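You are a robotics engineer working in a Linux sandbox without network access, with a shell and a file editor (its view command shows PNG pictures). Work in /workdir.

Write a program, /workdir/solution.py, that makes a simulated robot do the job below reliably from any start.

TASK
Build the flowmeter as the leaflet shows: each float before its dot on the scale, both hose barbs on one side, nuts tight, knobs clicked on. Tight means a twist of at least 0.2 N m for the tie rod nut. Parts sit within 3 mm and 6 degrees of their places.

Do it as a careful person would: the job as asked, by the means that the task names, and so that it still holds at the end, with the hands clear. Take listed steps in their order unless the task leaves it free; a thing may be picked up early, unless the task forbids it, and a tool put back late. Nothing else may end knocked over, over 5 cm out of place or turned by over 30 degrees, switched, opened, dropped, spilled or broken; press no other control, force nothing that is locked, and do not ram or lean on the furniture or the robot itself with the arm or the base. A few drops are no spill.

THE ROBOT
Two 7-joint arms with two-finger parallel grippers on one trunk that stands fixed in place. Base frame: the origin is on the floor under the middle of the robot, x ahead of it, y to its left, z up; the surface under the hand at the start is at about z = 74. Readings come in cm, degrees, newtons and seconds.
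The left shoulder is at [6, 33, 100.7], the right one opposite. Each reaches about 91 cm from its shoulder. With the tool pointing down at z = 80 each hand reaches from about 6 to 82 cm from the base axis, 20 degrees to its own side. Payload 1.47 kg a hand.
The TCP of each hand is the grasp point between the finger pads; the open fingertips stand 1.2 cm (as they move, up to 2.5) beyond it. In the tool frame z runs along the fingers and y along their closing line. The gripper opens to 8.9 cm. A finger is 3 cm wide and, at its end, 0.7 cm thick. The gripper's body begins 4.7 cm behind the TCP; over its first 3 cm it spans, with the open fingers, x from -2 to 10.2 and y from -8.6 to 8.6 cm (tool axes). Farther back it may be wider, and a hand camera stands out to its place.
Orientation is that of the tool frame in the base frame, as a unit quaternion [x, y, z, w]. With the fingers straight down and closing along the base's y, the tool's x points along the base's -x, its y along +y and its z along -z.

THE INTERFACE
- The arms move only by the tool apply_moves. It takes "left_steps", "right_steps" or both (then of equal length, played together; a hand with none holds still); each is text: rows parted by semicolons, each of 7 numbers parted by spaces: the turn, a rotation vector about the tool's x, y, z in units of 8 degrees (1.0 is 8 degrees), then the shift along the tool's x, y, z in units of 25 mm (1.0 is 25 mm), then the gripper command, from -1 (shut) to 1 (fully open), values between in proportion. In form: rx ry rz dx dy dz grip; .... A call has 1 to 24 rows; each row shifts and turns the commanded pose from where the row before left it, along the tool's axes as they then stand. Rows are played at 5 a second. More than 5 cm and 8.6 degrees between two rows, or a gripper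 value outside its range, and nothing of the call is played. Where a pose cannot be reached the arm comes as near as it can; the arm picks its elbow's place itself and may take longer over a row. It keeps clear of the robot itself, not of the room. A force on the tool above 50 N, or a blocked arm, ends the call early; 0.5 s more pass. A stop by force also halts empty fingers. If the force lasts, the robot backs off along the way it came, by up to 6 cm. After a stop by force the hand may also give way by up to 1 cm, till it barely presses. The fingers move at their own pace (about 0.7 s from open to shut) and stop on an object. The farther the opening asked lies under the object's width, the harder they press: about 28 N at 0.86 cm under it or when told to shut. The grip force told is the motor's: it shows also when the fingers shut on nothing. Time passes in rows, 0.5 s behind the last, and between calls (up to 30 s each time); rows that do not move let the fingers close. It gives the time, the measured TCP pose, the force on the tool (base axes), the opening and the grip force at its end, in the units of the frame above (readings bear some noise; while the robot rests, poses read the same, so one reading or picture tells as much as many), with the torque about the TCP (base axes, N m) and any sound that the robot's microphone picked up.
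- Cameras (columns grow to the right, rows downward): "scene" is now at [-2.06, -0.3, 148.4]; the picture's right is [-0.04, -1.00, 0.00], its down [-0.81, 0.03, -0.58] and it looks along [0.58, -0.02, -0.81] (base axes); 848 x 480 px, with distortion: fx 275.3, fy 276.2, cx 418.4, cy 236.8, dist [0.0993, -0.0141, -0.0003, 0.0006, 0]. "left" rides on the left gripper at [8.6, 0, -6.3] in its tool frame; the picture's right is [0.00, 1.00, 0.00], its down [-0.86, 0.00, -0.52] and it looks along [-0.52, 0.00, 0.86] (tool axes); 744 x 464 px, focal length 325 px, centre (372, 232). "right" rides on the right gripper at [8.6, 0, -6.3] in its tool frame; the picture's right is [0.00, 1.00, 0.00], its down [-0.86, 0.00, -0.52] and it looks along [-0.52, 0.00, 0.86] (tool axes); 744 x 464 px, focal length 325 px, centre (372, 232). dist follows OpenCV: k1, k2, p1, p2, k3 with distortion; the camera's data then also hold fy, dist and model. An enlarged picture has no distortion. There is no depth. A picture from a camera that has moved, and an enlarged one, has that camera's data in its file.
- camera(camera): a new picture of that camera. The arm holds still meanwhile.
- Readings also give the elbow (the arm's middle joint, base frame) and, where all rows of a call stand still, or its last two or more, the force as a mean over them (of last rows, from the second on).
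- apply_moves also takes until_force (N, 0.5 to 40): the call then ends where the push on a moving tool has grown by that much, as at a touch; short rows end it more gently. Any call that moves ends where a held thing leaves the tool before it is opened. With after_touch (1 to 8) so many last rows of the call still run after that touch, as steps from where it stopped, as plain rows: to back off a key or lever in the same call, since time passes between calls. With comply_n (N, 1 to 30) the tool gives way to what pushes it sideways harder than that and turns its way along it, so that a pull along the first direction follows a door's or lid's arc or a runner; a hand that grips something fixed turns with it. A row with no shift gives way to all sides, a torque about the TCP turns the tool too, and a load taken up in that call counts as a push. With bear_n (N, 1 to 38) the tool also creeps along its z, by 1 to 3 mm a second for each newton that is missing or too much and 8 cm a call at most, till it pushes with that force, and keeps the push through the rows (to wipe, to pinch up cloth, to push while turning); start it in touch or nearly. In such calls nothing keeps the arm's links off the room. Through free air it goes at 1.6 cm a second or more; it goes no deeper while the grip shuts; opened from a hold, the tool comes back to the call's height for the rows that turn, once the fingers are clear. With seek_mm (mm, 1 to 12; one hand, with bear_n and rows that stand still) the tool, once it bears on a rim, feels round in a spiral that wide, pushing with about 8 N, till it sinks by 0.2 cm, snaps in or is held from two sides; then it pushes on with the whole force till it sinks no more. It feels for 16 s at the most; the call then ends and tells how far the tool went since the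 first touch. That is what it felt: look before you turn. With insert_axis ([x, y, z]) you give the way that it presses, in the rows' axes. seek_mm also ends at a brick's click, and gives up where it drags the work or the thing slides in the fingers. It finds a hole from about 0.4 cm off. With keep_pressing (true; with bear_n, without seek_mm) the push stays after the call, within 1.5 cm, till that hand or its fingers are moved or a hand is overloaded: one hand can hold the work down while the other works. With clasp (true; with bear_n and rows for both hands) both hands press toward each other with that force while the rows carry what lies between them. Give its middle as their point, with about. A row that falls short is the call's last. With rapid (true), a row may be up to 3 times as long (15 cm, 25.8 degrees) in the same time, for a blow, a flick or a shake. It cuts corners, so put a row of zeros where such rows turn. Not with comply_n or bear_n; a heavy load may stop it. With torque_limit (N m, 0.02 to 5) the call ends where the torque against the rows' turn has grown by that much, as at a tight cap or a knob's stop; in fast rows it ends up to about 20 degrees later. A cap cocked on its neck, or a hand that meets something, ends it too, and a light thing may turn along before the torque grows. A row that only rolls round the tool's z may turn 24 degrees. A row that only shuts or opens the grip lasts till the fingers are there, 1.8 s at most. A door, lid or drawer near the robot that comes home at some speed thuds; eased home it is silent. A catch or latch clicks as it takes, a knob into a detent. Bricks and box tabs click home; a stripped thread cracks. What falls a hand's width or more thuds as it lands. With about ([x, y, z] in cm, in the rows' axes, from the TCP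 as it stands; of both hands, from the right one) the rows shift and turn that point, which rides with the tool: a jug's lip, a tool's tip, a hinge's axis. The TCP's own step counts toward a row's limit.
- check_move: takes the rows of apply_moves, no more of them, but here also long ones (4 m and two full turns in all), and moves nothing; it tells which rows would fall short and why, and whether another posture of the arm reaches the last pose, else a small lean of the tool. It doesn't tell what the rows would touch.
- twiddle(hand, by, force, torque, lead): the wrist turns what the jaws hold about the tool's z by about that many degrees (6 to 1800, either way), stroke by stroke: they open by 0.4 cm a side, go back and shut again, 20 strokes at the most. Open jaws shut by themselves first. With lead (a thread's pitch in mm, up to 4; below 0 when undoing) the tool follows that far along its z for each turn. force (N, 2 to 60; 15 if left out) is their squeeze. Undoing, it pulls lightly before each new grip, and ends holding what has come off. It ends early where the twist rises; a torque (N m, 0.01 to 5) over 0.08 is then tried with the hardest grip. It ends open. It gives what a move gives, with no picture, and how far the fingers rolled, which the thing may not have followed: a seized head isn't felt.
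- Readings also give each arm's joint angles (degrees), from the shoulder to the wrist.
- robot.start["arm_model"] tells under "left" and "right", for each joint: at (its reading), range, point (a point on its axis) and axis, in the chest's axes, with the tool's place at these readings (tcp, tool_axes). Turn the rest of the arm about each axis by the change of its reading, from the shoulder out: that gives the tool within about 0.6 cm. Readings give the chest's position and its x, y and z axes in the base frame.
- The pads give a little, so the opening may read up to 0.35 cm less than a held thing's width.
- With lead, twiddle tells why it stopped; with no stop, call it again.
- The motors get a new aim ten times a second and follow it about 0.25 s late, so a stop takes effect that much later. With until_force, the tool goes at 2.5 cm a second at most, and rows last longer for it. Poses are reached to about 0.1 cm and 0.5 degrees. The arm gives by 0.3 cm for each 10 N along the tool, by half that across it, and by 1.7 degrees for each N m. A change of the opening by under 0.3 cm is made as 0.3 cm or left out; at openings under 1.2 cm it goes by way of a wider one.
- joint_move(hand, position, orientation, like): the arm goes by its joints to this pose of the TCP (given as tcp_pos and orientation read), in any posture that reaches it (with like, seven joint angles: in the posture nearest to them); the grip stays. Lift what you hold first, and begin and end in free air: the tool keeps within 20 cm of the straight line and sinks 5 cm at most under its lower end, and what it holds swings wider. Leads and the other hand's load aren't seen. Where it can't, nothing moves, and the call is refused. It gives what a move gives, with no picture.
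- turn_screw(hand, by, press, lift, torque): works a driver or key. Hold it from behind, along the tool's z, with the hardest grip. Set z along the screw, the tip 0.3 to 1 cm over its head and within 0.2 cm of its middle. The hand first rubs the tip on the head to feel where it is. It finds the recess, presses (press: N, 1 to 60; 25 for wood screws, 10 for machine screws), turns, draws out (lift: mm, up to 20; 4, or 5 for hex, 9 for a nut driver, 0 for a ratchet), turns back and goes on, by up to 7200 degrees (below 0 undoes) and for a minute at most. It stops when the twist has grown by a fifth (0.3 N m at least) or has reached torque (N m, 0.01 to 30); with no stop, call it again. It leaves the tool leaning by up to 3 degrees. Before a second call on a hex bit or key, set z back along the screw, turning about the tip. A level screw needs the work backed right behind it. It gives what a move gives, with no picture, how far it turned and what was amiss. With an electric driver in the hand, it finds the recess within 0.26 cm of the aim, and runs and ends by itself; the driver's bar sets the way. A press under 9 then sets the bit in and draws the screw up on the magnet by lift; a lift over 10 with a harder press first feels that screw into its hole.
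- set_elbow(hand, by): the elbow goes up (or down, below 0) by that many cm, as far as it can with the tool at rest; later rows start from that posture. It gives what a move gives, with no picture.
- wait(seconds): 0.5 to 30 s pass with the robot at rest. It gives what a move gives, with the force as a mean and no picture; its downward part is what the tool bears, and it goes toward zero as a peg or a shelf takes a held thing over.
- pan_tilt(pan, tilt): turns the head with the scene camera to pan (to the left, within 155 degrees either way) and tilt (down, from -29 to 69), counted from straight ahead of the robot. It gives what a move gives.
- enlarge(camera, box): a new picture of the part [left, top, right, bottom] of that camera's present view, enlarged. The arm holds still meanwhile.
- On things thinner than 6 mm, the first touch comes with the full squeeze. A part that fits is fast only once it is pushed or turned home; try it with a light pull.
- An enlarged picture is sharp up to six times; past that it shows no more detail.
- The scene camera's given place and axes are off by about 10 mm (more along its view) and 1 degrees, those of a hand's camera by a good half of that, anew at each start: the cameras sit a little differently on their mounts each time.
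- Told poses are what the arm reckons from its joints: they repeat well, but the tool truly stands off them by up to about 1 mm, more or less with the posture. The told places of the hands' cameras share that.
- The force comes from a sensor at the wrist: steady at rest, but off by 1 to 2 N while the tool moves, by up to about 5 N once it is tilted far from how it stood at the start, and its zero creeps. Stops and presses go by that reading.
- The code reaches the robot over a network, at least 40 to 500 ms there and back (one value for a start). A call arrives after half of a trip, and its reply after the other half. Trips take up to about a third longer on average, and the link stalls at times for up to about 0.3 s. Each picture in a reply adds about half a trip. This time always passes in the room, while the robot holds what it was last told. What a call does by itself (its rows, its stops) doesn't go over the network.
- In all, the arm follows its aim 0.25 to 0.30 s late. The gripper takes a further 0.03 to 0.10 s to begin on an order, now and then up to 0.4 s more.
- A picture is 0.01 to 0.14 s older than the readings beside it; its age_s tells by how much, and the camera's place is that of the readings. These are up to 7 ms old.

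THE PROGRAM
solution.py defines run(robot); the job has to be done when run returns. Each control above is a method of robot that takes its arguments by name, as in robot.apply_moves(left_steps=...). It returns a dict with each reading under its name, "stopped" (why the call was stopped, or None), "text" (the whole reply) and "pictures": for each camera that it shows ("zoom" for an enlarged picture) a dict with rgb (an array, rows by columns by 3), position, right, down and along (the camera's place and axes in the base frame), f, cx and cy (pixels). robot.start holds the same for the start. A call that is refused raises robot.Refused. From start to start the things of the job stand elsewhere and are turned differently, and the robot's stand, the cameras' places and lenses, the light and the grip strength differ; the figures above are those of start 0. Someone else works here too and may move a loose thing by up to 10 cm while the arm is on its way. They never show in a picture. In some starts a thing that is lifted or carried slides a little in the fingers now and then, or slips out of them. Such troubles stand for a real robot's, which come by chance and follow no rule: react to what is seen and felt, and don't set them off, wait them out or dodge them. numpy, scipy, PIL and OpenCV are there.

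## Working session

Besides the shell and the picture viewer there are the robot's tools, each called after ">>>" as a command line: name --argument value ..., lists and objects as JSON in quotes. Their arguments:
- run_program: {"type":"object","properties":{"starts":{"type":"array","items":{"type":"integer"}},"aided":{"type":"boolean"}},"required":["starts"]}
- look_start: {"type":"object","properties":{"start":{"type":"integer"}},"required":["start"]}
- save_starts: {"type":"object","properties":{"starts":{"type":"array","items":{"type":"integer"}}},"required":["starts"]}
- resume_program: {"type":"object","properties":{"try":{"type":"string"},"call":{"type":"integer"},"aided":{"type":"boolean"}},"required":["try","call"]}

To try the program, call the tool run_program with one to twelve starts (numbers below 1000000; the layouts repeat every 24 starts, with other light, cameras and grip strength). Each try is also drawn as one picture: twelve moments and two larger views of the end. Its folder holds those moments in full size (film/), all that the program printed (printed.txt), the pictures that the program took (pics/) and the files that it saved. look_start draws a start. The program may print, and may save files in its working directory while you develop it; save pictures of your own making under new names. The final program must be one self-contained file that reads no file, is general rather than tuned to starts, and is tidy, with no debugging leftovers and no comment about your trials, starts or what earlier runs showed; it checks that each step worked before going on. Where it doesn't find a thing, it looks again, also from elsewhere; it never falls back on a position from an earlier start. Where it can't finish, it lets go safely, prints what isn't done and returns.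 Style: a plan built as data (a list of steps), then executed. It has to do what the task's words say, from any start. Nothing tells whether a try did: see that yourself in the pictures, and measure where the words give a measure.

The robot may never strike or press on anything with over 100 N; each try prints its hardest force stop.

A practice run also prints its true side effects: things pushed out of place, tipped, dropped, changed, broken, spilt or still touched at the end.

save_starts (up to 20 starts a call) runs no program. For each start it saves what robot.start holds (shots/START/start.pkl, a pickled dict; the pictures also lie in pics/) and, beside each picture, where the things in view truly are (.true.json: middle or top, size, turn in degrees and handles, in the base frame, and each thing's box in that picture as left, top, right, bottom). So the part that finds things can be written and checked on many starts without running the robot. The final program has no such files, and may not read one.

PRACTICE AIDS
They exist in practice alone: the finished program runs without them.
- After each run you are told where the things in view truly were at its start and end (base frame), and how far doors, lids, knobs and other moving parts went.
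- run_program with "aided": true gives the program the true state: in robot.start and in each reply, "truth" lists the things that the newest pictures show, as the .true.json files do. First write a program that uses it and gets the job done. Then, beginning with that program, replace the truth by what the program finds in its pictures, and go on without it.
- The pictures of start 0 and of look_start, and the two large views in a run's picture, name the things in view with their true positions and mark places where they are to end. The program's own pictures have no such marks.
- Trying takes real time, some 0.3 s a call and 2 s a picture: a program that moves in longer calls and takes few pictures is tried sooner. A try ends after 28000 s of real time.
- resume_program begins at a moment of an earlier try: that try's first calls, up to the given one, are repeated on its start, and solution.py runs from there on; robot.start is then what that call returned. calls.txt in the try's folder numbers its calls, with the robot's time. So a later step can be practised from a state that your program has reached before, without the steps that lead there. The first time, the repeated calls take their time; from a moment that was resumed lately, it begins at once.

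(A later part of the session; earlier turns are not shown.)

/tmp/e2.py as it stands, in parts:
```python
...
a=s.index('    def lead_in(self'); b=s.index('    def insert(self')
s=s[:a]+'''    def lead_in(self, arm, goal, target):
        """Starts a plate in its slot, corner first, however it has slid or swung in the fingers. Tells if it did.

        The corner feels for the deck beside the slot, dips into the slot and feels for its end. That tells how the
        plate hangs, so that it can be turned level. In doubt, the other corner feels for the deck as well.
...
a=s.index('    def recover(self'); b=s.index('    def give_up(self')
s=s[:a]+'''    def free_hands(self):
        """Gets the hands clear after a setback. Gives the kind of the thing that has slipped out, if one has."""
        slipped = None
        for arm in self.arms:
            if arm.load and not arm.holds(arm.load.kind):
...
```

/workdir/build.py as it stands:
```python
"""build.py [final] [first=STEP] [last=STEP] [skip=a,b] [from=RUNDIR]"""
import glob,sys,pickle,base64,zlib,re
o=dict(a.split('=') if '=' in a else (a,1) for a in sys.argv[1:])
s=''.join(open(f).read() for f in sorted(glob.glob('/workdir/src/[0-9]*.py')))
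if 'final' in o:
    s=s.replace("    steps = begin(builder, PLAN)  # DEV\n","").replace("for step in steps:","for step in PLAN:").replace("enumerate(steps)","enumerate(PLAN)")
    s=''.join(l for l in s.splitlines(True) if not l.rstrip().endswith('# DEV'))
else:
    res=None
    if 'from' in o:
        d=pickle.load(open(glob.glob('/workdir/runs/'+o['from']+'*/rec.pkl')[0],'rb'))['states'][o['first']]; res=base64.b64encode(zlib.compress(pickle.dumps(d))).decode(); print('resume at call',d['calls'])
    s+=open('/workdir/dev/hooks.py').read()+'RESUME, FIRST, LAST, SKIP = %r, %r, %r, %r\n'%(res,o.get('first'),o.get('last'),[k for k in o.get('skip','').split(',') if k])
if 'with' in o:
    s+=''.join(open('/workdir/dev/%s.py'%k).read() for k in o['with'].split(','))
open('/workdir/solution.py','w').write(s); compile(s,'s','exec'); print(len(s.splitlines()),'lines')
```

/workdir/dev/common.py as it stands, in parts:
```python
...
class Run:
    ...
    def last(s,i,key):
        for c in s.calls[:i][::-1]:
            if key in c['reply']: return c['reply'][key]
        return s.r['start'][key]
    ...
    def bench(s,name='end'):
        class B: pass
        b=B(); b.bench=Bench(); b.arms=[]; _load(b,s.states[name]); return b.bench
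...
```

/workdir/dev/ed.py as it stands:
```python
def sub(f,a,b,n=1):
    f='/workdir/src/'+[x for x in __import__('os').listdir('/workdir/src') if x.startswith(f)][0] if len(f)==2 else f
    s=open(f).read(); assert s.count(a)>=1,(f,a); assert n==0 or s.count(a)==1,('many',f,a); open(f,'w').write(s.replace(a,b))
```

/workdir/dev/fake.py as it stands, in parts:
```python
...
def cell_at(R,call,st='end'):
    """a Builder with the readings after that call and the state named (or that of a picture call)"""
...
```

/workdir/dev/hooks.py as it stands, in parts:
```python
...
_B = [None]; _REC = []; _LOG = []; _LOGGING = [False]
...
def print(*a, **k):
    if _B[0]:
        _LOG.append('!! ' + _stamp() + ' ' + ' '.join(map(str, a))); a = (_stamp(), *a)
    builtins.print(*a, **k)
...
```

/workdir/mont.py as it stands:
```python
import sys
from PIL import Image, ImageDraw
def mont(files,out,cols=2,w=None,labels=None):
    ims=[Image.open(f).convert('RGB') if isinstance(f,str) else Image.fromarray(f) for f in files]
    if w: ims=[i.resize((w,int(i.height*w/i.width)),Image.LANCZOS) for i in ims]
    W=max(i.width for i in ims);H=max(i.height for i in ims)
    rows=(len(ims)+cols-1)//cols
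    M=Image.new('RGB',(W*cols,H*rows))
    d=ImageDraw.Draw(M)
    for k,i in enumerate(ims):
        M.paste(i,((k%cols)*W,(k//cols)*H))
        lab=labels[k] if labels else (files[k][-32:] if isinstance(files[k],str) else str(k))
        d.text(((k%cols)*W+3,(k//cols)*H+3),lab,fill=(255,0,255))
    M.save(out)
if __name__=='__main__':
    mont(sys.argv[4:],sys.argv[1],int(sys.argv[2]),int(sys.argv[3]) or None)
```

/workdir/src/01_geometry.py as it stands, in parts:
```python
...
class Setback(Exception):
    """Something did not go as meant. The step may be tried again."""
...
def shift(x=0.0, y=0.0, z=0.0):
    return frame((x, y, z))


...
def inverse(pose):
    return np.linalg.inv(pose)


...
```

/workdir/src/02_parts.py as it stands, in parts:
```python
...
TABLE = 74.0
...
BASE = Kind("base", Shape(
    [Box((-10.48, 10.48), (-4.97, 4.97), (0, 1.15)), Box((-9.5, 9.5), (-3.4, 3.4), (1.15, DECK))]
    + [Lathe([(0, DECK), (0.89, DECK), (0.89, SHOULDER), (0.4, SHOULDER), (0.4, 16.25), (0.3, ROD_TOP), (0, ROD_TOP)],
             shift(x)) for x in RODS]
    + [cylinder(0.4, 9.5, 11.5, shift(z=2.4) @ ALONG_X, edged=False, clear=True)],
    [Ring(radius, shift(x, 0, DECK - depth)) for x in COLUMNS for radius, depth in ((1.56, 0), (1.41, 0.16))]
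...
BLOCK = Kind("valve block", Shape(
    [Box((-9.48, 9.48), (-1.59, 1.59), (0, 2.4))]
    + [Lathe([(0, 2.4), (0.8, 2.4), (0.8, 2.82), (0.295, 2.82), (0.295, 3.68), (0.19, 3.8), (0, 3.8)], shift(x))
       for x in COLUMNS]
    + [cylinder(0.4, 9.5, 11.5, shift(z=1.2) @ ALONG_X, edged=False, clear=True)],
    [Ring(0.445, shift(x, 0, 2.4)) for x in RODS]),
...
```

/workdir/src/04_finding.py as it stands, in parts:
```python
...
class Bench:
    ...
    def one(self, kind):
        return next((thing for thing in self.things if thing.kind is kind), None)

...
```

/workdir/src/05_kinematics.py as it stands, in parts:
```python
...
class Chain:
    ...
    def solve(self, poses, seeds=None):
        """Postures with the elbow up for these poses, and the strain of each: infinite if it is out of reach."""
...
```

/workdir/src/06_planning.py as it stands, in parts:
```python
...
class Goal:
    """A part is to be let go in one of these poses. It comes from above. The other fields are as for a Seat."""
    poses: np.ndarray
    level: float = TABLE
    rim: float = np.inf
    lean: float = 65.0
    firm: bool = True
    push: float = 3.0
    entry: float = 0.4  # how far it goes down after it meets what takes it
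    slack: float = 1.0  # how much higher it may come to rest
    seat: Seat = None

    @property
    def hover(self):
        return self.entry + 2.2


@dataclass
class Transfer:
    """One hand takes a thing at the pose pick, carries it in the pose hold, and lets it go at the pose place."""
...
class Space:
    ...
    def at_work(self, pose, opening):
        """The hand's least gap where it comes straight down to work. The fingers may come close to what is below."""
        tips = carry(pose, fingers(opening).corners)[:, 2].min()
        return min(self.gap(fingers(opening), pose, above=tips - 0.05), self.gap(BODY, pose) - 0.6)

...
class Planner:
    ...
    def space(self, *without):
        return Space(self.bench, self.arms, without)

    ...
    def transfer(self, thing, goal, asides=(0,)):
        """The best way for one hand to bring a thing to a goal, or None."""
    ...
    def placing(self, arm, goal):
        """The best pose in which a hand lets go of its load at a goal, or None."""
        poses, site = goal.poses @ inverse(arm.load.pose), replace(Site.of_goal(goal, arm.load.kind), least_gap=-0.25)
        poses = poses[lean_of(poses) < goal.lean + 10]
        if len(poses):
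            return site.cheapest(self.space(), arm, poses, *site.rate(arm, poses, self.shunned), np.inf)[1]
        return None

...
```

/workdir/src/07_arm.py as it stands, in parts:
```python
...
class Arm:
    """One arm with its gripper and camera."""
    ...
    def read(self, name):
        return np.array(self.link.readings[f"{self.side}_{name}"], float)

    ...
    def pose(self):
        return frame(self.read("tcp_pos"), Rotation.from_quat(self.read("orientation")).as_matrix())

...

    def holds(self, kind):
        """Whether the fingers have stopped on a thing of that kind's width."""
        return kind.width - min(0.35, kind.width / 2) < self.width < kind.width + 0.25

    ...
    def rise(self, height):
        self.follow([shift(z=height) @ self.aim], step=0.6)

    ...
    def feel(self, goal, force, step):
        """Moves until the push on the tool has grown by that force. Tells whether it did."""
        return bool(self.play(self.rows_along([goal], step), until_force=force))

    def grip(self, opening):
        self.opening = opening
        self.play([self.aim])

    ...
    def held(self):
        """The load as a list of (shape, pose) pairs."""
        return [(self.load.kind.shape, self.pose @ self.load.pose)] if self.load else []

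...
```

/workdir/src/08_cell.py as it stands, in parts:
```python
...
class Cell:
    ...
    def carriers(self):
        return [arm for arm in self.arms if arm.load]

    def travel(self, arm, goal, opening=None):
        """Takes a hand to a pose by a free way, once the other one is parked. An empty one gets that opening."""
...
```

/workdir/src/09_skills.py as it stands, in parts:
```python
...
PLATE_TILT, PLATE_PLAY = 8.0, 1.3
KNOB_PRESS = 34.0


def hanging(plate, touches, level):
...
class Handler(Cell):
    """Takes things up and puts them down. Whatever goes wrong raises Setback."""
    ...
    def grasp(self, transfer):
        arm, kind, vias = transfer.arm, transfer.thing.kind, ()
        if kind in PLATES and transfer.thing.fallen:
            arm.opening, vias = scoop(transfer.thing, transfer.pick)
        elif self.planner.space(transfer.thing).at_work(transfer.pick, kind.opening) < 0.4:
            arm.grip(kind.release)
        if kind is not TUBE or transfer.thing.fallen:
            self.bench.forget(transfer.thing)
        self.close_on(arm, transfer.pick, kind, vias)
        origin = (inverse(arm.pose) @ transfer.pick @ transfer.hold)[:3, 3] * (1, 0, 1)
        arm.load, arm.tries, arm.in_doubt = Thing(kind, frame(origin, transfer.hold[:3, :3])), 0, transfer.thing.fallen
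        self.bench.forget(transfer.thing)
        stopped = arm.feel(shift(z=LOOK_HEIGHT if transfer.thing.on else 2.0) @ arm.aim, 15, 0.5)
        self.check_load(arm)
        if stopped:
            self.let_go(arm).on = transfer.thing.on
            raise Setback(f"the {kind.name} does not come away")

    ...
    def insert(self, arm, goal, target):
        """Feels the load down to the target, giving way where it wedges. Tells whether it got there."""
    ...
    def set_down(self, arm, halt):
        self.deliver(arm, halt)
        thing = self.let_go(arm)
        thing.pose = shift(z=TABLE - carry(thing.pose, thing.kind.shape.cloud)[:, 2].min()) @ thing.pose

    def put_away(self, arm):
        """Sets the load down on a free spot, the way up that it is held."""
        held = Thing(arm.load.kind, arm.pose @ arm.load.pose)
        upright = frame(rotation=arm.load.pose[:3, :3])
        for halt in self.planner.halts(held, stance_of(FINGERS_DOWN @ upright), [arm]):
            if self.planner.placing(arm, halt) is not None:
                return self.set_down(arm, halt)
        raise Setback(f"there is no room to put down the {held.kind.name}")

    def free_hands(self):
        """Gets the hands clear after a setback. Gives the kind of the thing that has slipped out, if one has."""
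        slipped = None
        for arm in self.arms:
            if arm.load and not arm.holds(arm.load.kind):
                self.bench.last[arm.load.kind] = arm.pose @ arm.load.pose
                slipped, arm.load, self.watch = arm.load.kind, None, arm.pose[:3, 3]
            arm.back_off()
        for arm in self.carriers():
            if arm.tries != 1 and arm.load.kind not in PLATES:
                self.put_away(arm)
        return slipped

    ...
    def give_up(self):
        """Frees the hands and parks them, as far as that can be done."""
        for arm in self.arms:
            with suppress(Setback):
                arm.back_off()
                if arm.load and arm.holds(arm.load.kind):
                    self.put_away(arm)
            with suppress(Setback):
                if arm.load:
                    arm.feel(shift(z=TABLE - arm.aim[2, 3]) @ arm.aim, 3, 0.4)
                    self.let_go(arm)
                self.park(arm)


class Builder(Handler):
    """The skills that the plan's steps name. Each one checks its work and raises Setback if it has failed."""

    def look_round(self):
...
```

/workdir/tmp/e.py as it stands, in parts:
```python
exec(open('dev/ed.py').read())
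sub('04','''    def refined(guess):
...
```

```bash
cd /workdir && python - <<'EOF'
import glob,os,re,json,sys,cv2
sys.path.insert(0,'.')
from mont import mont
p='runs/035_start181/pics/'
ims=[cv2.imread(p+f)[...,::-1].copy() for f in ('354_right.png','358_right.png','373_left.png','395_right.png')]
mont(ims,'tmp/a.png',2,744)
r='185'
calls=[l.split() for l in open(f'runs/035_start{r}/calls.txt')]
pcs=[int(c[0]) for c in calls if c[3] in('camera','enlarge')]
files=[f for f in sorted(glob.glob(f'runs/035_start{r}/pics/*.png'),key=lambda f:int(os.path.basename(f).split('_')[0])) if not os.path.basename(f).startswith('000_')]
ims=[]
for c,f in zip(pcs,files):
    if 355<=c<=403:
        j=json.load(open(f[:-4]+'.json')); print(r,c,calls[c-1][1],os.path.basename(f),[round(x,1) for x in j['position']])
        im=cv2.resize(cv2.imread(f)[...,::-1].copy(),(744,464)); cv2.putText(im,str(c),(10,50),0,1.6,(255,0,0),3); ims.append(im)
mont(ims[:16],'tmp/b.png',4,450)
EOF
sed -n 355,404p runs/035_start185/calls.txt | tr '\n' ';'
```

```text
185 357 826.0 407_right.png [42.8, 1.2, 101.9]
185 358 826.4 408_zoom.png [42.8, 1.2, 101.9]
185 365 848.5 416_right.png [46.6, 1.4, 99.0]
185 367 853.2 418_zoom.png [62.0, -27.7, 87.7]
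185 369 858.9 420_right.png [66.4, -35.0, 86.5]
185 370 859.4 421_zoom.png [66.4, -35.0, 86.5]
185 372 864.5 423_right.png [61.5, -42.8, 86.5]
185 373 865.0 424_zoom.png [61.5, -42.8, 86.5]
185 378 877.9 429_right.png [62.0, -42.7, 99.2]
185 380 882.0 431_right.png [65.4, -33.0, 113.7]
185 382 885.9 433_right.png [75.0, -14.4, 113.8]
185 384 890.8 435_right.png [53.2, -5.6, 116.4]
185 386 897.6 438_right.png [36.6, -50.5, 113.7]
185 388 906.0 440_right.png [53.1, 14.1, 116.4]
185 390 914.0 442_right.png [77.3, -32.9, 113.8]
185 394 929.8 446_left.png [47.0, 22.1, 116.2]
185 398 946.3 451_right.png [55.7, 1.1, 106.7]
185 400 948.9 453_right.png [54.0, -5.6, 102.6]
185 402 953.2 455_zoom.png [36.6, -46.5, 87.9]
355 823.2 s apply_moves;356 825.7 s apply_moves;357 826.0 s camera;358 826.4 s enlarge;359 834.3 s apply_moves;360 835.6 s apply_moves;361 841.2 s apply_moves;362 843.9 s apply_moves;363 846.1 s apply_moves;364 848.2 s apply_moves;365 848.5 s camera;366 853.0 s apply_moves;367 853.2 s enlarge;368 858.6 s apply_moves;369 858.9 s camera;370 859.4 s enlarge;371 864.1 s apply_moves;372 864.5 s camera;373 865.0 s enlarge;374 871.1 s apply_moves;375 873.2 s apply_moves;376 875.1 s apply_moves;377 877.6 s apply_moves;378 877.9 s camera;379 881.7 s apply_moves;380 882.0 s camera;381 885.6 s apply_moves;382 885.9 s camera;383 890.5 s apply_moves;384 890.8 s camera;385 897.3 s apply_moves;386 897.6 s camera;387 905.7 s apply_moves;388 906.0 s camera;389 913.7 s apply_moves;390 914.0 s camera;391 924.2 s apply_moves;392 925.6 s set_elbow;393 929.5 s apply_moves;394 929.8 s camera;395 939.3 s apply_moves;396 940.5 s set_elbow;397 946.0 s apply_moves;398 946.3 s camera;399 948.6 s apply_moves;400 948.9 s camera;401 952.9 s apply_moves;402 953.2 s enlarge;403 955.0 s apply_moves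;404 957.7 s apply_moves;
```

View /workdir/tmp/a.png

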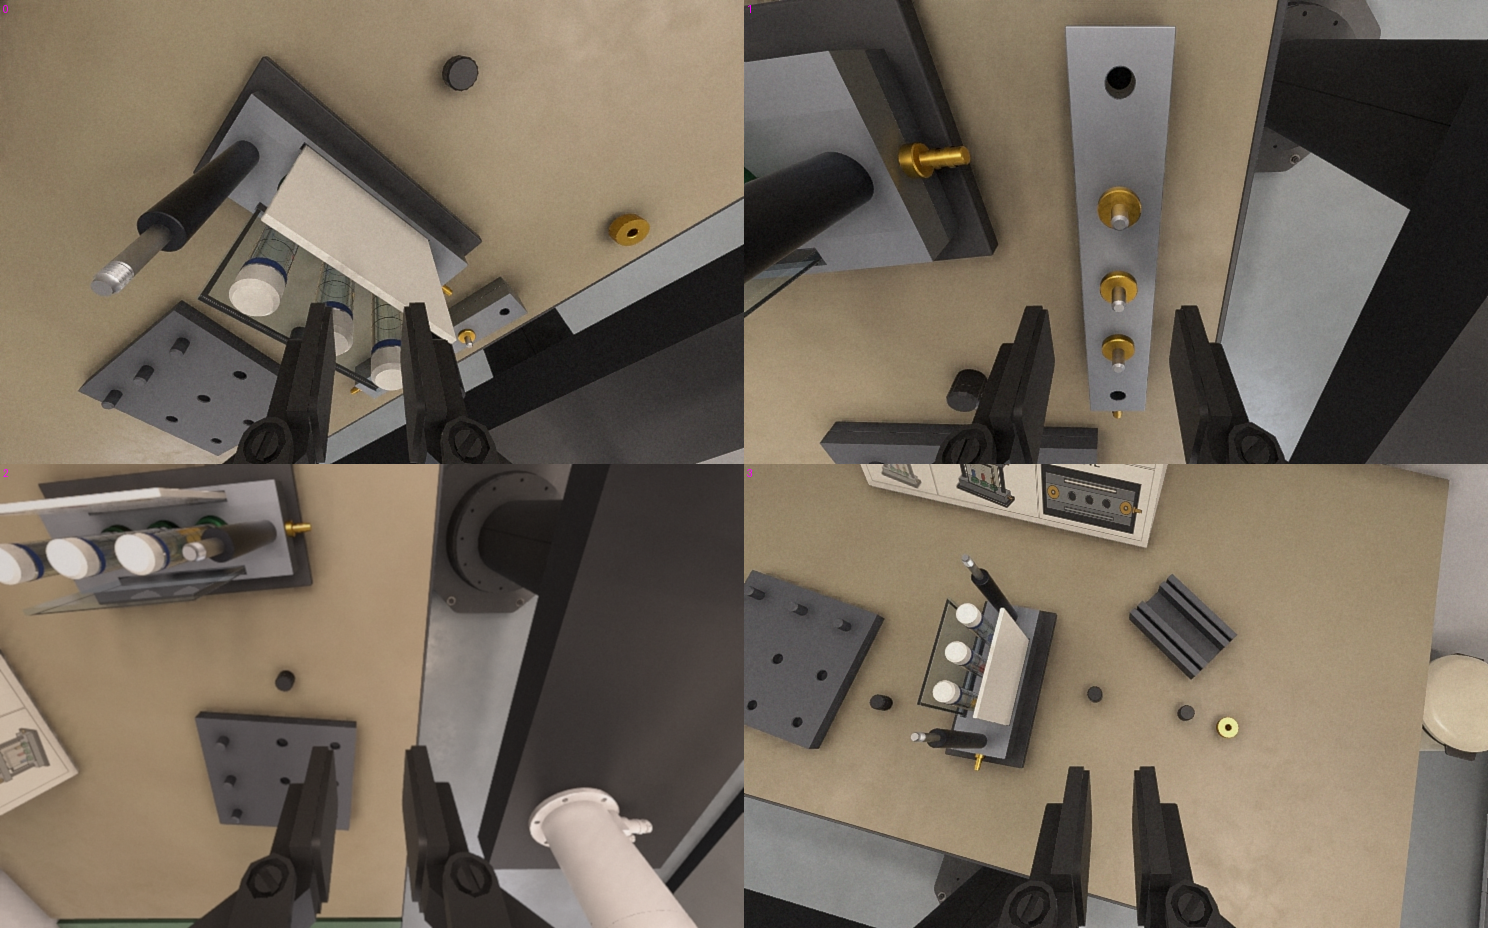

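View /workdir/tmp/b.png

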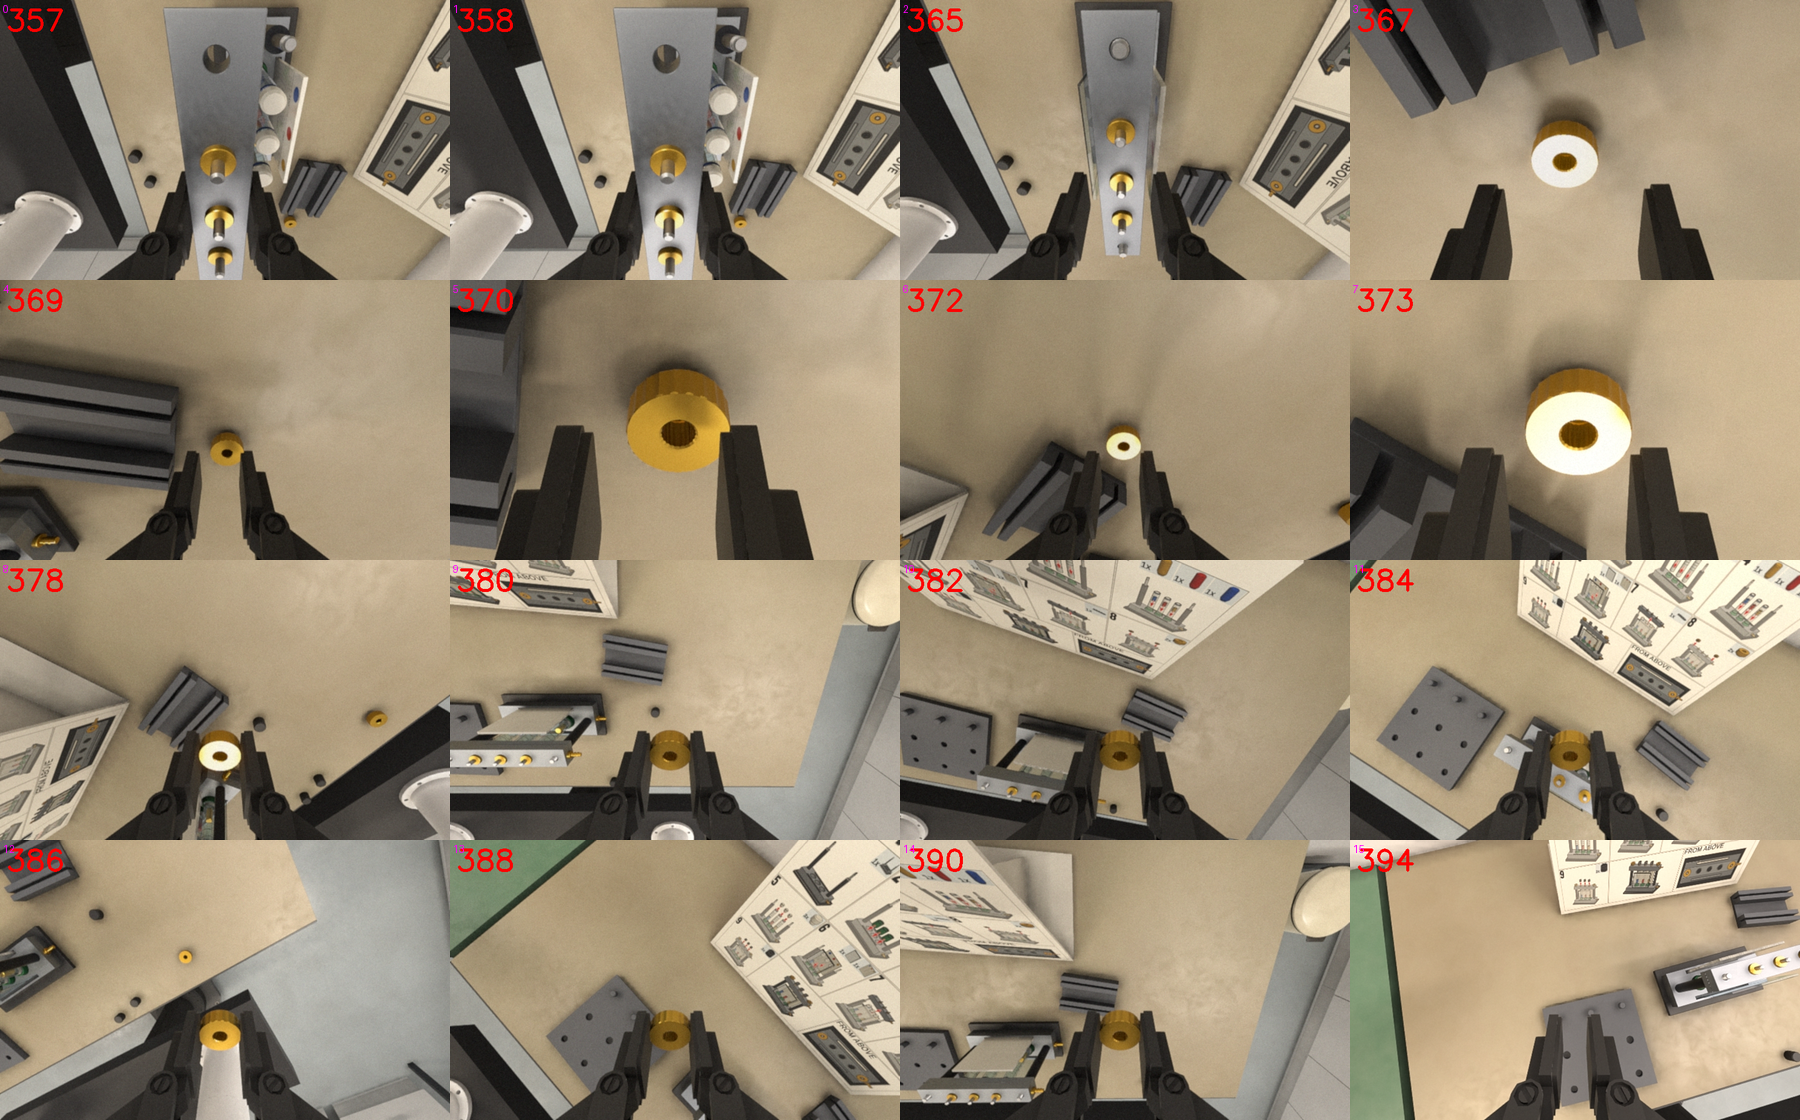

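```bash
cd /workdir && cat > solution.py <<'EOF'
def run(robot):
    print(robot.start["text"][:900])
    r = robot.camera(camera="right")
    r = robot.wait(seconds=1.0)
    print(r["text"][:900])
    robot.camera(camera="right")
    robot.enlarge(camera="scene", box=[380, 240, 540, 340])
EOF
```

```text
(no output)
```

>>> resume_program --try "035_start181" --call 319

```text
start 181: the program ran to its end; ended at 726 s after 4 calls; force stops 0; side effects: fm head is still touched; picture: runs/036_start181/film.png
truly, at the start (base frame, cm): flowmeter base middle [58.6, -5.0, 82.2], turned -161.0 degrees; seal cup middle [56.2, -44.6, 75.1], turned -54.0 degrees; flow tube middle [55.2, 29.7, 80.7], turned -95.0 degrees; blue float middle [67.0, 8.6, 75.1], turned -75.0 degrees; float stop middle [40.2, 37.1, 74.9], turned 133.0 degrees; seal cup middle [48.2, -19.6, 75.1], turned -168.0 degrees; flow tube middle [54.7, 23.2, 80.7], turned -95.0 degrees; red float middle [34.2, 29.1, 75.1], turned 60.0 degrees; float stop middle [72.4, 7.8, 74.9], turned -121.0 degrees; seal cup middle [34.8, -31.0, 75.1], turned 84.0 degrees; flow tube middle [54.1, 16.7, 80.7], turned -95.0 degrees; gold float middle [69.6, 22.6, 75.1], turned 116.0 degrees; float stop middle [68.7, 32.6, 74.9], turned 92.0 degrees; scale plate middle [68.3, -27.8, 79.9], turned -120.0 degrees; tube guard middle [63.5, -25.0, 79.9], turned -120.0 degrees; valve block middle [36.1, 0.5, 75.9], turned 88.0 degrees
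truly, at the end (base frame, cm): flowmeter base middle [52.1, -5.5, 82.2], turned -175.0 degrees; flow tube middle [48.8, -5.7, 81.8], turned -115.0 degrees; blue float middle [56.3, -5.3, 80.3], turned -115.0 degrees; flow tube middle [56.4, -5.2, 81.8], turned 95.0 degrees; float stop middle [48.8, -5.7, 87.3], turned -86.0 degrees; flow tube middle [52.6, -5.5, 81.8], turned -115.0 degrees; gold float middle [48.7, -5.8, 80.3], turned 84.0 degrees; float stop middle [56.4, -5.2, 87.3], turned 51.0 degrees; scale plate middle [52.7, -8.2, 81.5], turned -175.0 degrees; tube guard middle [52.4, -2.7, 81.5], turned -175.0 degrees; valve block middle [36.1, 0.4, 75.9], turned 88.0 degrees; tie rod nut middle [54.3, -35.2, 74.7], turned -118.0 degrees; tie rod nut middle [34.8, -20.4, 74.7], turned -110.0 degrees; valve knob middle [45.8, 9.0, 74.9], turned 29.0 degrees; tube holder middle [48.2, 23.8, 75.5], turned -95.0 degrees
time_s: 722.8
left_tcp_pos: [17.74, 73.03, 106.46]
left_orientation: [0.801, 0.599, 0.002, 0.0]
left_force: [0.6, 1.3, 0.3]
left_moment: [-0.19, 0.12, -0.01]
left_width: 2.83
left_gripper_force: 0.0
left_joint angles: [1.8, -30.4, -59.2, 112.6, -25.9, 84.5, 22.6]
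left_elbow: [-6.41, 37.89, 127.29]
right_tcp_pos: [36.13, -0.51, 78.97]
right_orientation: [-0.697, 0.717, 0.0, 0.001]
right_force: [-0.2, 2.4, -0.1]
right_moment: [-0.14, -0.11, 0.0]
right_width: 1.6
right_gripper_force: 27.9
right_joint angles: [30.7, 13.2, 16.1, 134.3, -6.6, 33.1, 143.6]
right_elbow: [15.19, -25.82, 128.1]
right joints allow a turn about the tool's z of: [30.0, -360.0]
chest position: [0.01, -0.0, 100.7]
chest axes: [[1.0, 0.0, 0.0001], [0.0, 1.0, 0.0], [-0.0001, 0.0, 1.0]]
head pan, tilt: [-6.7, 52.9]
time_s: 725.0
left_tcp_pos: [17.74, 73.03, 106.45]
left_orientation: [0.801, 0.599, 0.002, 0.0]
left_force: [0.6, 1.3, 0.1]
left_mean force: [0.61, 1.27, 0.19]
left_moment: [-0.19, 0.11, -0.01]
left_width: 2.83
left_gripper_force: 0.0
left_joint angles: [1.8, -30.4, -59.2, 112.6, -25.9, 84.5, 22.6]
left_elbow: [-6.41, 37.89, 127.29]
right_tcp_pos: [36.13, -0.55, 78.97]
right_orientation: [-0.697, 0.718, 0.0, 0.001]
right_force: [-0.9, 2.7, 3.7]
right_mean force: [-0.73, 2.65, 3.47]
right_moment: [-0.18, -0.17, 0.03]
right_width: 1.6
right_gripper_force: 27.8
right_joint angles: [30.7, 13.1, 16.1, 134.4, -6.6, 33.1, 143.6]
right_elbow: [15.19, -25.82, 128.1]
chest position: [0.01, -0.0, 100.7]
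chest axes: [[1.0, 0.0, 0.0], [0.0, 1.0, 0.0], [0.0, 0.0, 1.0]]
head pan, tilt: [-6.7, 52.9]
```

```bash
cd /workdir && cat > /tmp/e2.py <<'EOF'
exec(open('dev/ed.py').read())
sub('09','''        elif self.planner.space(transfer.thing).at_work(transfer.pick, kind.opening) < 0.4:
            arm.grip(kind.release)
''','''        elif self.planner.space(transfer.thing).at_work(transfer.pick, kind.opening) < 0.4:
            arm.grip(kind.release)
        elif arm.opening != kind.opening:
            arm.grip(kind.opening)
''')
sub('09','''    def put_away(self, arm):
        """Sets the load down on a free spot, the way up that it is held."""
        held''','''    def free_spot(self, arm):
        """A halt on which the load can be set down, the way up that it is held."""
        held''')
sub('09','''                return self.set_down(arm, halt)
        raise Setback(f"there is no room to put down the {held.kind.name}")
''','''                return halt
        raise Setback(f"there is no room to put down the {held.kind.name}")

    def lay_down(self, arm):
        """Lowers a load that the fingers have caught by some other part as it slid, and lets it go."""
        if arm.perch is None or arm.perch < arm.aim[2, 3] + 0.5:
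            with suppress(Setback):
                arm.rise(SAG)
                arm.load.pose = inverse(arm.pose) @ shift(z=-SAG) @ arm.pose @ arm.load.pose
                self.travel(arm, shift(z=4) @ self.planner.placing(arm, self.free_spot(arm)))
        if not arm.empty:
            arm.feel(shift(z=TABLE - arm.aim[2, 3]) @ arm.aim, 3, 0.3)
            arm.grip(arm.load.kind.opening)
''')
sub('09','''            if arm.load and not arm.holds(arm.load.kind):
                self.bench.last[arm.load.kind] = arm.pose @ arm.load.pose
''','''            if arm.load:
                arm.grip(0.0)
            elif not arm.empty and arm.read("gripper_force") > 3:
                arm.grip(arm.width + 0.8)
            if arm.load and not arm.holds(arm.load.kind):
                if not arm.empty:
                    self.lay_down(arm)
                self.bench.last[arm.load.kind] = arm.pose @ arm.load.pose
''')
sub('09','self.put_away(arm)','self.set_down(arm, self.free_spot(arm))',0)
sub('09','''KNOB_PRESS = 34.0
''','''KNOB_PRESS = 34.0
SAG = 2.5  # how much lower a load may hang that has slid out of its hold
''')
sub('07','''    def holds(self, kind):
''','''    @property
    def empty(self):
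        """Whether the fingers have shut on nothing."""
        return self.width < 0.2

    def holds(self, kind):
''')
EOF
python /tmp/e2.py; cat dev/hooks.py | head -120; python - <<'EOF'
exec(open('/workdir/dev/common.py').read())
import collections
for pre in ('034_start129','034_start145','034_start154','034_start163'):
    R=Run(pre); hi=collections.Counter()
    for i,c in enumerate(R.calls,1):
        r=c['reply']
        if r.get('stopped') and 'left the tool' in r['stopped']:
            s='left' if 'left hand' in r['stopped'] else 'right'
            print(pre,i,[(k['reply'].get(s+'_width'),k['reply'].get(s+'_gripper_force')) for k in R.calls[i-2:i+2]])
        for s in('left','right'):
            if r.get(s+'_width',0)>.2 and 1<r.get(s+'_gripper_force',0)<15: hi[(round(r[s+'_width'],1),round(r[s+'_gripper_force']),c['control'])]+=1
    print(hi)
EOF
```

```text
# DEV hooks
import pickle, base64, zlib, time, builtins, traceback
np.set_printoptions(precision=2, suppress=True, linewidth=200)
_B = [None]; _REC = []; _LOG = []; _LOGGING = [False]
def extra(reply):
    return [l[:120] for l in reply['text'].split('\n') if l and not l.startswith(('left', 'right', 'time_s', 'chest', 'head pan'))]
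def _fmt(a):
    if isinstance(a, Fit): return 'sup %.2f/%d' % (a.support, a.tested)
    if isinstance(a, Transfer): return '%s %s cost %.1f lean %.0f/%.0f pick %s hdg %.0f/%.0f hold %s to %s' % (a.arm.side, a.thing.kind.name, a.cost, lean_of(a.pick), lean_of(a.place), a.pick[:3, 3], heading_of(a.pick[:3, 0]), heading_of(a.place[:3, 0]), a.hold[:3, 3], a.place[:3, 3])
    if isinstance(a, np.ndarray) and a.shape == (4, 4): return '%s rot %s' % (a[:3, 3], rotation_vector(a).round(1))
    return str(a)
def _stamp():
    return '[%d %.0fs]' % (len(_REC), _B[0].link.readings['time_s']) if _B[0] else ''
def log(*a):
    line = ' '.join(['  ', _stamp(), *map(_fmt, a)])
    _LOG.append(line)
    if _LOGGING[0]: builtins.print(line)
def print(*a, **k):
    if _B[0]:
        _LOG.append('!! ' + _stamp() + ' ' + ' '.join(map(str, a))); a = (_stamp(), *a)
    builtins.print(*a, **k)
_KINDS = {k.name: k for k in SMALL + LARGE + [TUBE, SCALE, GUARD]}
def _dump(b, full=True):
    T = b.bench.things; seats = [s.seat for s in PLAN]
    ix = lambda t: next((k for k, o in enumerate(T) if o is t), None)
    return dict(calls=len(_REC), things=[(t.kind.name, t.pose.copy(), ix(t.on), next((k for k, s in enumerate(seats) if s and s.place == t.seat.place), None) if t.seat else None, t.lost, t.fallen) for t in T],
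                bare=np.packbits(b.bench.bare) if full else None, green=np.packbits(b.bench.green) if full else None, rim=b.bench.rim, dots={x: k.name for x, k in b.bench.dots.items()}, ahead=b.ahead, lasts={k.name: p for k, p in b.bench.last.items() if k.name in _KINDS},
                loads=[a.load and (a.load.kind.name, a.load.pose.copy()) for a in b.arms],
                arms=[dict(aim=a.aim, opening=a.opening, parked=a.parked, mount=a.mount, table=a.table, lens=a.lens) for a in b.arms])
def _load(b, d):
    T = [Thing(_KINDS[n], p, None, None if s is None else PLAN[s].seat, *l) for n, p, o, s, *l in d['things']]
    for t, e in zip(T, d['things']): t.on = None if e[2] is None else T[e[2]]
    b.bench.things = T; b.bench.rim = d['rim']; b.bench.dots = {x: _KINDS[n] for x, n in d.get('dots', {}).items()}; b.ahead = d['ahead']; b.watch = None
    b.bench.last = {_KINDS[n]: p for n, p in d.get('lasts', {}).items()}
    if 'last' in d: b.bench.last[_KINDS[d['kind']]] = d['last']
    if d['bare'] is not None: b.bench.bare = np.unpackbits(d['bare'])[:len(GROUND)] > 0
    if d.get('green') is not None: b.bench.green = np.unpackbits(d['green'])[:len(GROUND)] > 0
    for a, e in zip(b.arms, d['arms']): a.__dict__.update(e)
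_STATES = {}
def mark(b, step):
    _STATES[step.name] = _dump(b)
    _LOG.append('== %s  call %d  t %.0f cpu %.0f' % (step.name, len(_REC), b.link.readings['time_s'], time.process_time()))
_call = Link.call
def _rec_call(self, control, **kw):
    r = _call(self, control, **kw)
    e = {k: v for k, v in r.items() if k not in ('pictures', 'arm_model')}
    e['pictures'] = {c: {**{k: v for k, v in p.items() if k != 'rgb'}, 'sum': int(np.asarray(p['rgb'], np.int64).sum())} for c, p in r.get('pictures', {}).items()}
    _REC.append(dict(control=control, kw=kw, reply=e, aims=[a.aim for a in _B[0].arms], state=_dump(_B[0], False) if control in ('camera', 'enlarge') else None))
    x = [l for l in extra(r) if control in ('apply_moves', 'set_elbow', 'joint_move') and 'changed by as much' not in l]
    if x: log('  robot:', x)
    return r
Link.call = _rec_call
def begin(b, plan):
    _B[0] = b
    if RESUME:
        d = pickle.loads(zlib.decompress(base64.b64decode(RESUME))); _load(b, d)
        if 'last' in d:
            for a in b.arms: a.aim, a.opening, a.parked = a.pose, a.width, False
    names = [s.name for s in plan]
    return [s for s in plan[names.index(FIRST.replace('after ', '')) if FIRST else 0:names.index(LAST) + 1 if LAST else None] if not any(s.name.startswith(k) for k in SKIP)]
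_run = run
def run(robot):
    t = time.process_time()
    try:
        _run(robot)
    except Exception:
        print(traceback.format_exc()[-900:])
    finally:
        b = _B[0]; _STATES['end'] = _dump(b)
        print('END cpu %.0f' % (time.process_time() - t))
        start = {k: v for k, v in robot.start.items() if k != 'pictures'}
        open('log.txt', 'w').write('\n'.join(_LOG) + '\n')
        pickle.dump(dict(start=start, calls=_REC, states=_STATES, opts=(RESUME, FIRST, LAST, SKIP)), open('rec.pkl', 'wb'))
def told(b, kind):
    T = [t for t in b.link.readings.get('truth', []) if kind.name in t['name']]
    return 'TRUTH %s' % [(t['centre'], t['tilt']) for t in T] if T else ''
034_start129 59 [(1.89, 27.7), (0.0, 20.2), (2.48, 0.1), (None, None)]
034_start129 232 [(2.0, 28.0), (0.0, 22.9), (2.48, 0.0), (None, None)]
Counter()
034_start145 426 [(1.98, 27.9), (0.0, 22.6), (2.5, 0.0), (None, None)]
034_start145 529 [(1.98, 27.9), (0.0, 22.8), (2.5, 0.1), (None, None)]
Counter()
034_start154 363 [(0.41, 25.6), (0.0, 22.9), (0.0, 22.8), (2.48, 0.0)]
Counter({(2.6, 3, 'apply_moves'): 1})
034_start163 59 [(1.88, 27.8), (0.0, 22.6), (2.48, 0.2), (None, None)]
034_start163 325 [(2.6, 28.2), (0.0, 22.2), (2.48, 0.1), (None, None)]
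Counter()
```

```bash
cd /workdir && cat > dev/collar.py <<'EOF'

_grasp0, _holds0, _FAKE = Handler.grasp, Arm.holds, [None]
def _grasp1(self, transfer):
    if transfer.thing.kind is BLOCK and _FAKE[0] is None:
        _FAKE[0] = 1 if self.bench.one(BASE).pose[0, 3] < 49 else 2
        transfer.pick = shift(z=2.3) @ transfer.pick
        print('forced collar hold', _FAKE[0])
    _grasp0(self, transfer)
def _holds1(self, kind):
    if kind is BLOCK and _FAKE[0]:
        _FAKE[0] -= 1
        print('width', self.width)
        return True
    return _holds0(self, kind)
Handler.grasp, Arm.holds = _grasp1, _holds1
EOF
python build.py last="valve block" skip="base within,seal,flow,float,tube,scale" with=collar
```

```text
3197 lines
```

>>> run_program --starts '[185,188]'

```text
start 185: the program ran to its end; ended at 208 s after 68 calls; force stops 0; side effects: none; picture: runs/037_start185/film.png
truly, at the start (base frame, cm): flowmeter base middle [46.6, -7.8, 82.2], turned -90.0 degrees; seal cup middle [34.3, -30.9, 75.1], turned 90.0 degrees; flow tube middle [46.8, 25.4, 80.7], turned -92.0 degrees; blue float middle [42.3, 5.6, 75.1], turned -96.0 degrees; float stop middle [56.8, 32.3, 74.9], turned -76.0 degrees; seal cup middle [61.2, -14.4, 75.1], turned -47.0 degrees; flow tube middle [46.6, 18.9, 80.7], turned -92.0 degrees; red float middle [37.4, 7.0, 75.1], turned -88.0 degrees; float stop middle [27.8, 33.5, 74.9], turned 138.0 degrees; seal cup middle [46.2, -24.3, 75.1], turned -43.0 degrees; flow tube middle [46.3, 12.4, 80.7], turned -92.0 degrees; gold float middle [34.7, 41.0, 75.1], turned 11.0 degrees; float stop middle [59.6, -3.0, 74.9], turned 68.0 degrees; scale plate middle [61.7, -26.0, 79.9], turned -100.0 degrees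; tube guard middle [56.2, -25.0, 79.9], turned -100.0 degrees; valve block middle [34.7, -12.4, 75.9], turned 95.0 degrees
truly, at the end (base frame, cm): flowmeter base middle [46.6, -7.8, 82.2], turned -90.0 degrees; seal cup middle [34.3, -30.9, 75.1], turned 90.0 degrees; flow tube middle [46.8, 25.4, 80.7], turned -92.0 degrees; blue float middle [42.3, 5.6, 75.1], turned -96.0 degrees; float stop middle [56.8, 32.3, 74.9], turned -76.0 degrees; seal cup middle [61.2, -14.4, 75.1], turned -47.0 degrees; flow tube middle [46.6, 18.9, 80.7], turned -92.0 degrees; red float middle [37.4, 7.0, 75.1], turned -88.0 degrees; float stop middle [27.8, 33.5, 74.9], turned 138.0 degrees; seal cup middle [46.2, -24.3, 75.1], turned -43.0 degrees; flow tube middle [46.3, 12.4, 80.7], turned -92.0 degrees; gold float middle [34.7, 41.0, 75.1], turned 11.0 degrees; float stop middle [59.6, -3.0, 74.9], turned 68.0 degrees; scale plate middle [61.7, -26.0, 79.9], turned -100.0 degrees; tube guard middle [56.2, -25.0, 79.9], turned -100.0 degrees; valve block middle [46.6, -8.3, 89.2], turned -90.0 degrees
[26 77s] forced collar hold 1
[30 84s] width 1.59
[31 85s] valve block: the valve block has slipped out of the fingers
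[68 208s] The flowmeter is built.
[68 208s] END cpu 77

start 188: the program ran to its end; ended at 80 s after 44 calls; force stops 0; side effects: none; picture: runs/037_start188/film.png
truly, at the start (base frame, cm): flowmeter base middle [52.2, -11.6, 82.2], turned -89.0 degrees; seal cup middle [33.8, -39.5, 75.1], turned 127.0 degrees; flow tube middle [51.6, 17.9, 80.7], turned -92.0 degrees; blue float middle [58.1, 3.1, 75.1], turned 20.0 degrees; float stop middle [36.3, 26.3, 74.9], turned -31.0 degrees; seal cup middle [29.2, -48.3, 75.1], turned -19.0 degrees; flow tube middle [51.4, 11.4, 80.7], turned -92.0 degrees; red float middle [60.9, -3.7, 75.1], turned 41.0 degrees; float stop middle [27.6, -19.3, 74.9], turned -20.0 degrees; seal cup middle [61.3, -20.5, 75.1], turned -161.0 degrees; flow tube middle [51.1, 4.9, 80.7], turned -92.0 degrees; gold float middle [29.4, 6.1, 75.1], turned -30.0 degrees; float stop middle [59.6, 26.9, 74.9], turned 66.0 degrees; scale plate middle [57.4, -43.4, 79.9], turned -90.0 degrees; tube guard middle [51.8, -43.4, 79.9], turned -90.0 degrees; valve block middle [41.4, -23.6, 75.9], turned -79.0 degrees
truly, at the end (base frame, cm): flowmeter base middle [52.2, -11.6, 82.2], turned -89.0 degrees; seal cup middle [33.8, -39.5, 75.1], turned 127.0 degrees; flow tube middle [51.6, 17.9, 80.7], turned -92.0 degrees; blue float middle [58.1, 3.1, 75.1], turned 20.0 degrees; float stop middle [36.3, 26.3, 74.9], turned -31.0 degrees; seal cup middle [29.2, -48.3, 75.1], turned -19.0 degrees; flow tube middle [51.4, 11.4, 80.7], turned -92.0 degrees; red float middle [60.9, -3.7, 75.1], turned 41.0 degrees; float stop middle [27.6, -19.3, 74.9], turned -20.0 degrees; seal cup middle [61.3, -20.5, 75.1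], turned -161.0 degrees; flow tube middle [51.1, 4.9, 80.7], turned -92.0 degrees; gold float middle [29.4, 6.1, 75.1], turned -30.0 degrees; float stop middle [59.6, 26.9, 74.9], turned 66.0 degrees; scale plate middle [57.4, -43.4, 79.9], turned -90.0 degrees; tube guard middle [51.8, -43.4, 79.9], turned -90.0 degrees; valve block middle [52.2, -12.1, 89.2], turned -89.0 degrees
[13 30s] forced collar hold 2
[16 33s] width 1.56
[17 34s] width 0.6
[19 37s] valve block: the valve block does not come away
[44 80s] The flowmeter is built.
[44 80s] END cpu 14
```

```bash
cd /workdir && cat > dev/t37.py <<'EOF'
exec(open('/workdir/dev/fake.py').read())
for pre in ('034_start120','034_start149'):
    R=Run(pre)
    c=[i for i in sorted(R.files) if any(l and l[0]=='valve block' for l in R.calls[i-1]['state']['loads'])][0]
    b=cell_at(R,c,c); _B[0]=b; arm=b.carriers()[0]
    for a in b.arms: a.opening=0.0 if a.load else 2.5; a.parked=not a.load
    arm.perch=arm.aim[2,3]; b.link.readings[arm.side+'_width']=1.6
    def play(self,targets,**o):
        if len(targets):
            t=targets[-1]; q=self.posture
            for p in targets: q=self.chain.solve(p,q)[0][0]
            self.aim=t; r=self.link.readings; r[self.side+'_tcp_pos']=t[:3,3]; r[self.side+'_orientation']=Rotation.from_matrix(t[:3,:3]).as_quat(); r[self.side+'_joint angles']=q
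            builtins.print('  play',self.side,len(targets),t[:3,3],self.opening,o)
    Arm.play=play; Arm.raise_elbow=lambda s:None
    builtins.print(pre,arm.aim[:3,3]); builtins.print(b.free_hands().name, b.bench.last[BLOCK][:3,3])
EOF
python dev/t37.py; python dev/lint.py | tail -4; python build.py final; awk 'length>120' solution.py; python -c "import solution"
```

```text
034_start120 [49.48 -4.12 95.5 ]
  play right 1 [49.48 -4.12 95.5 ] 0.0 {}
  play right 5 [49.48 -4.12 98.  ] 0.0 {}
  play right 29 [ 49.659 -43.974  83.319] 0.0 {}
  play right 32 [ 49.659 -43.974  74.   ] 0.0 {'until_force': 3}
  play right 1 [ 49.659 -43.974  74.   ] 4.4 {}
  play right 16 [ 49.659 -43.974  83.319] 4.4 {}
valve block [ 49.625 -44.005  68.681]
034_start149 [44.73 14.49 95.44]
  play left 1 [44.73 14.49 95.44] 0.0 {}
  play left 5 [44.73 14.49 97.94] 0.0 {}
  play left 16 [33.992  0.259 83.294] 0.0 {}
  play left 31 [33.992  0.259 74.   ] 0.0 {'until_force': 3}
  play left 1 [33.992  0.259 74.   ] 4.4 {}
  play left 16 [33.992  0.259 83.294] 4.4 {}
valve block [34.     0.26  68.706]
unused local o in _load
unused globals ['Ring']
unused members ['data']
unknown attrs ['Refused', 'STEP', 'as_matrix', 'as_rotvec', 'col', 'detect', 'equations', 'query', 'query_ball_point', 'row', 'sparse_distance_matrix', 'write']
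3065 lines
```

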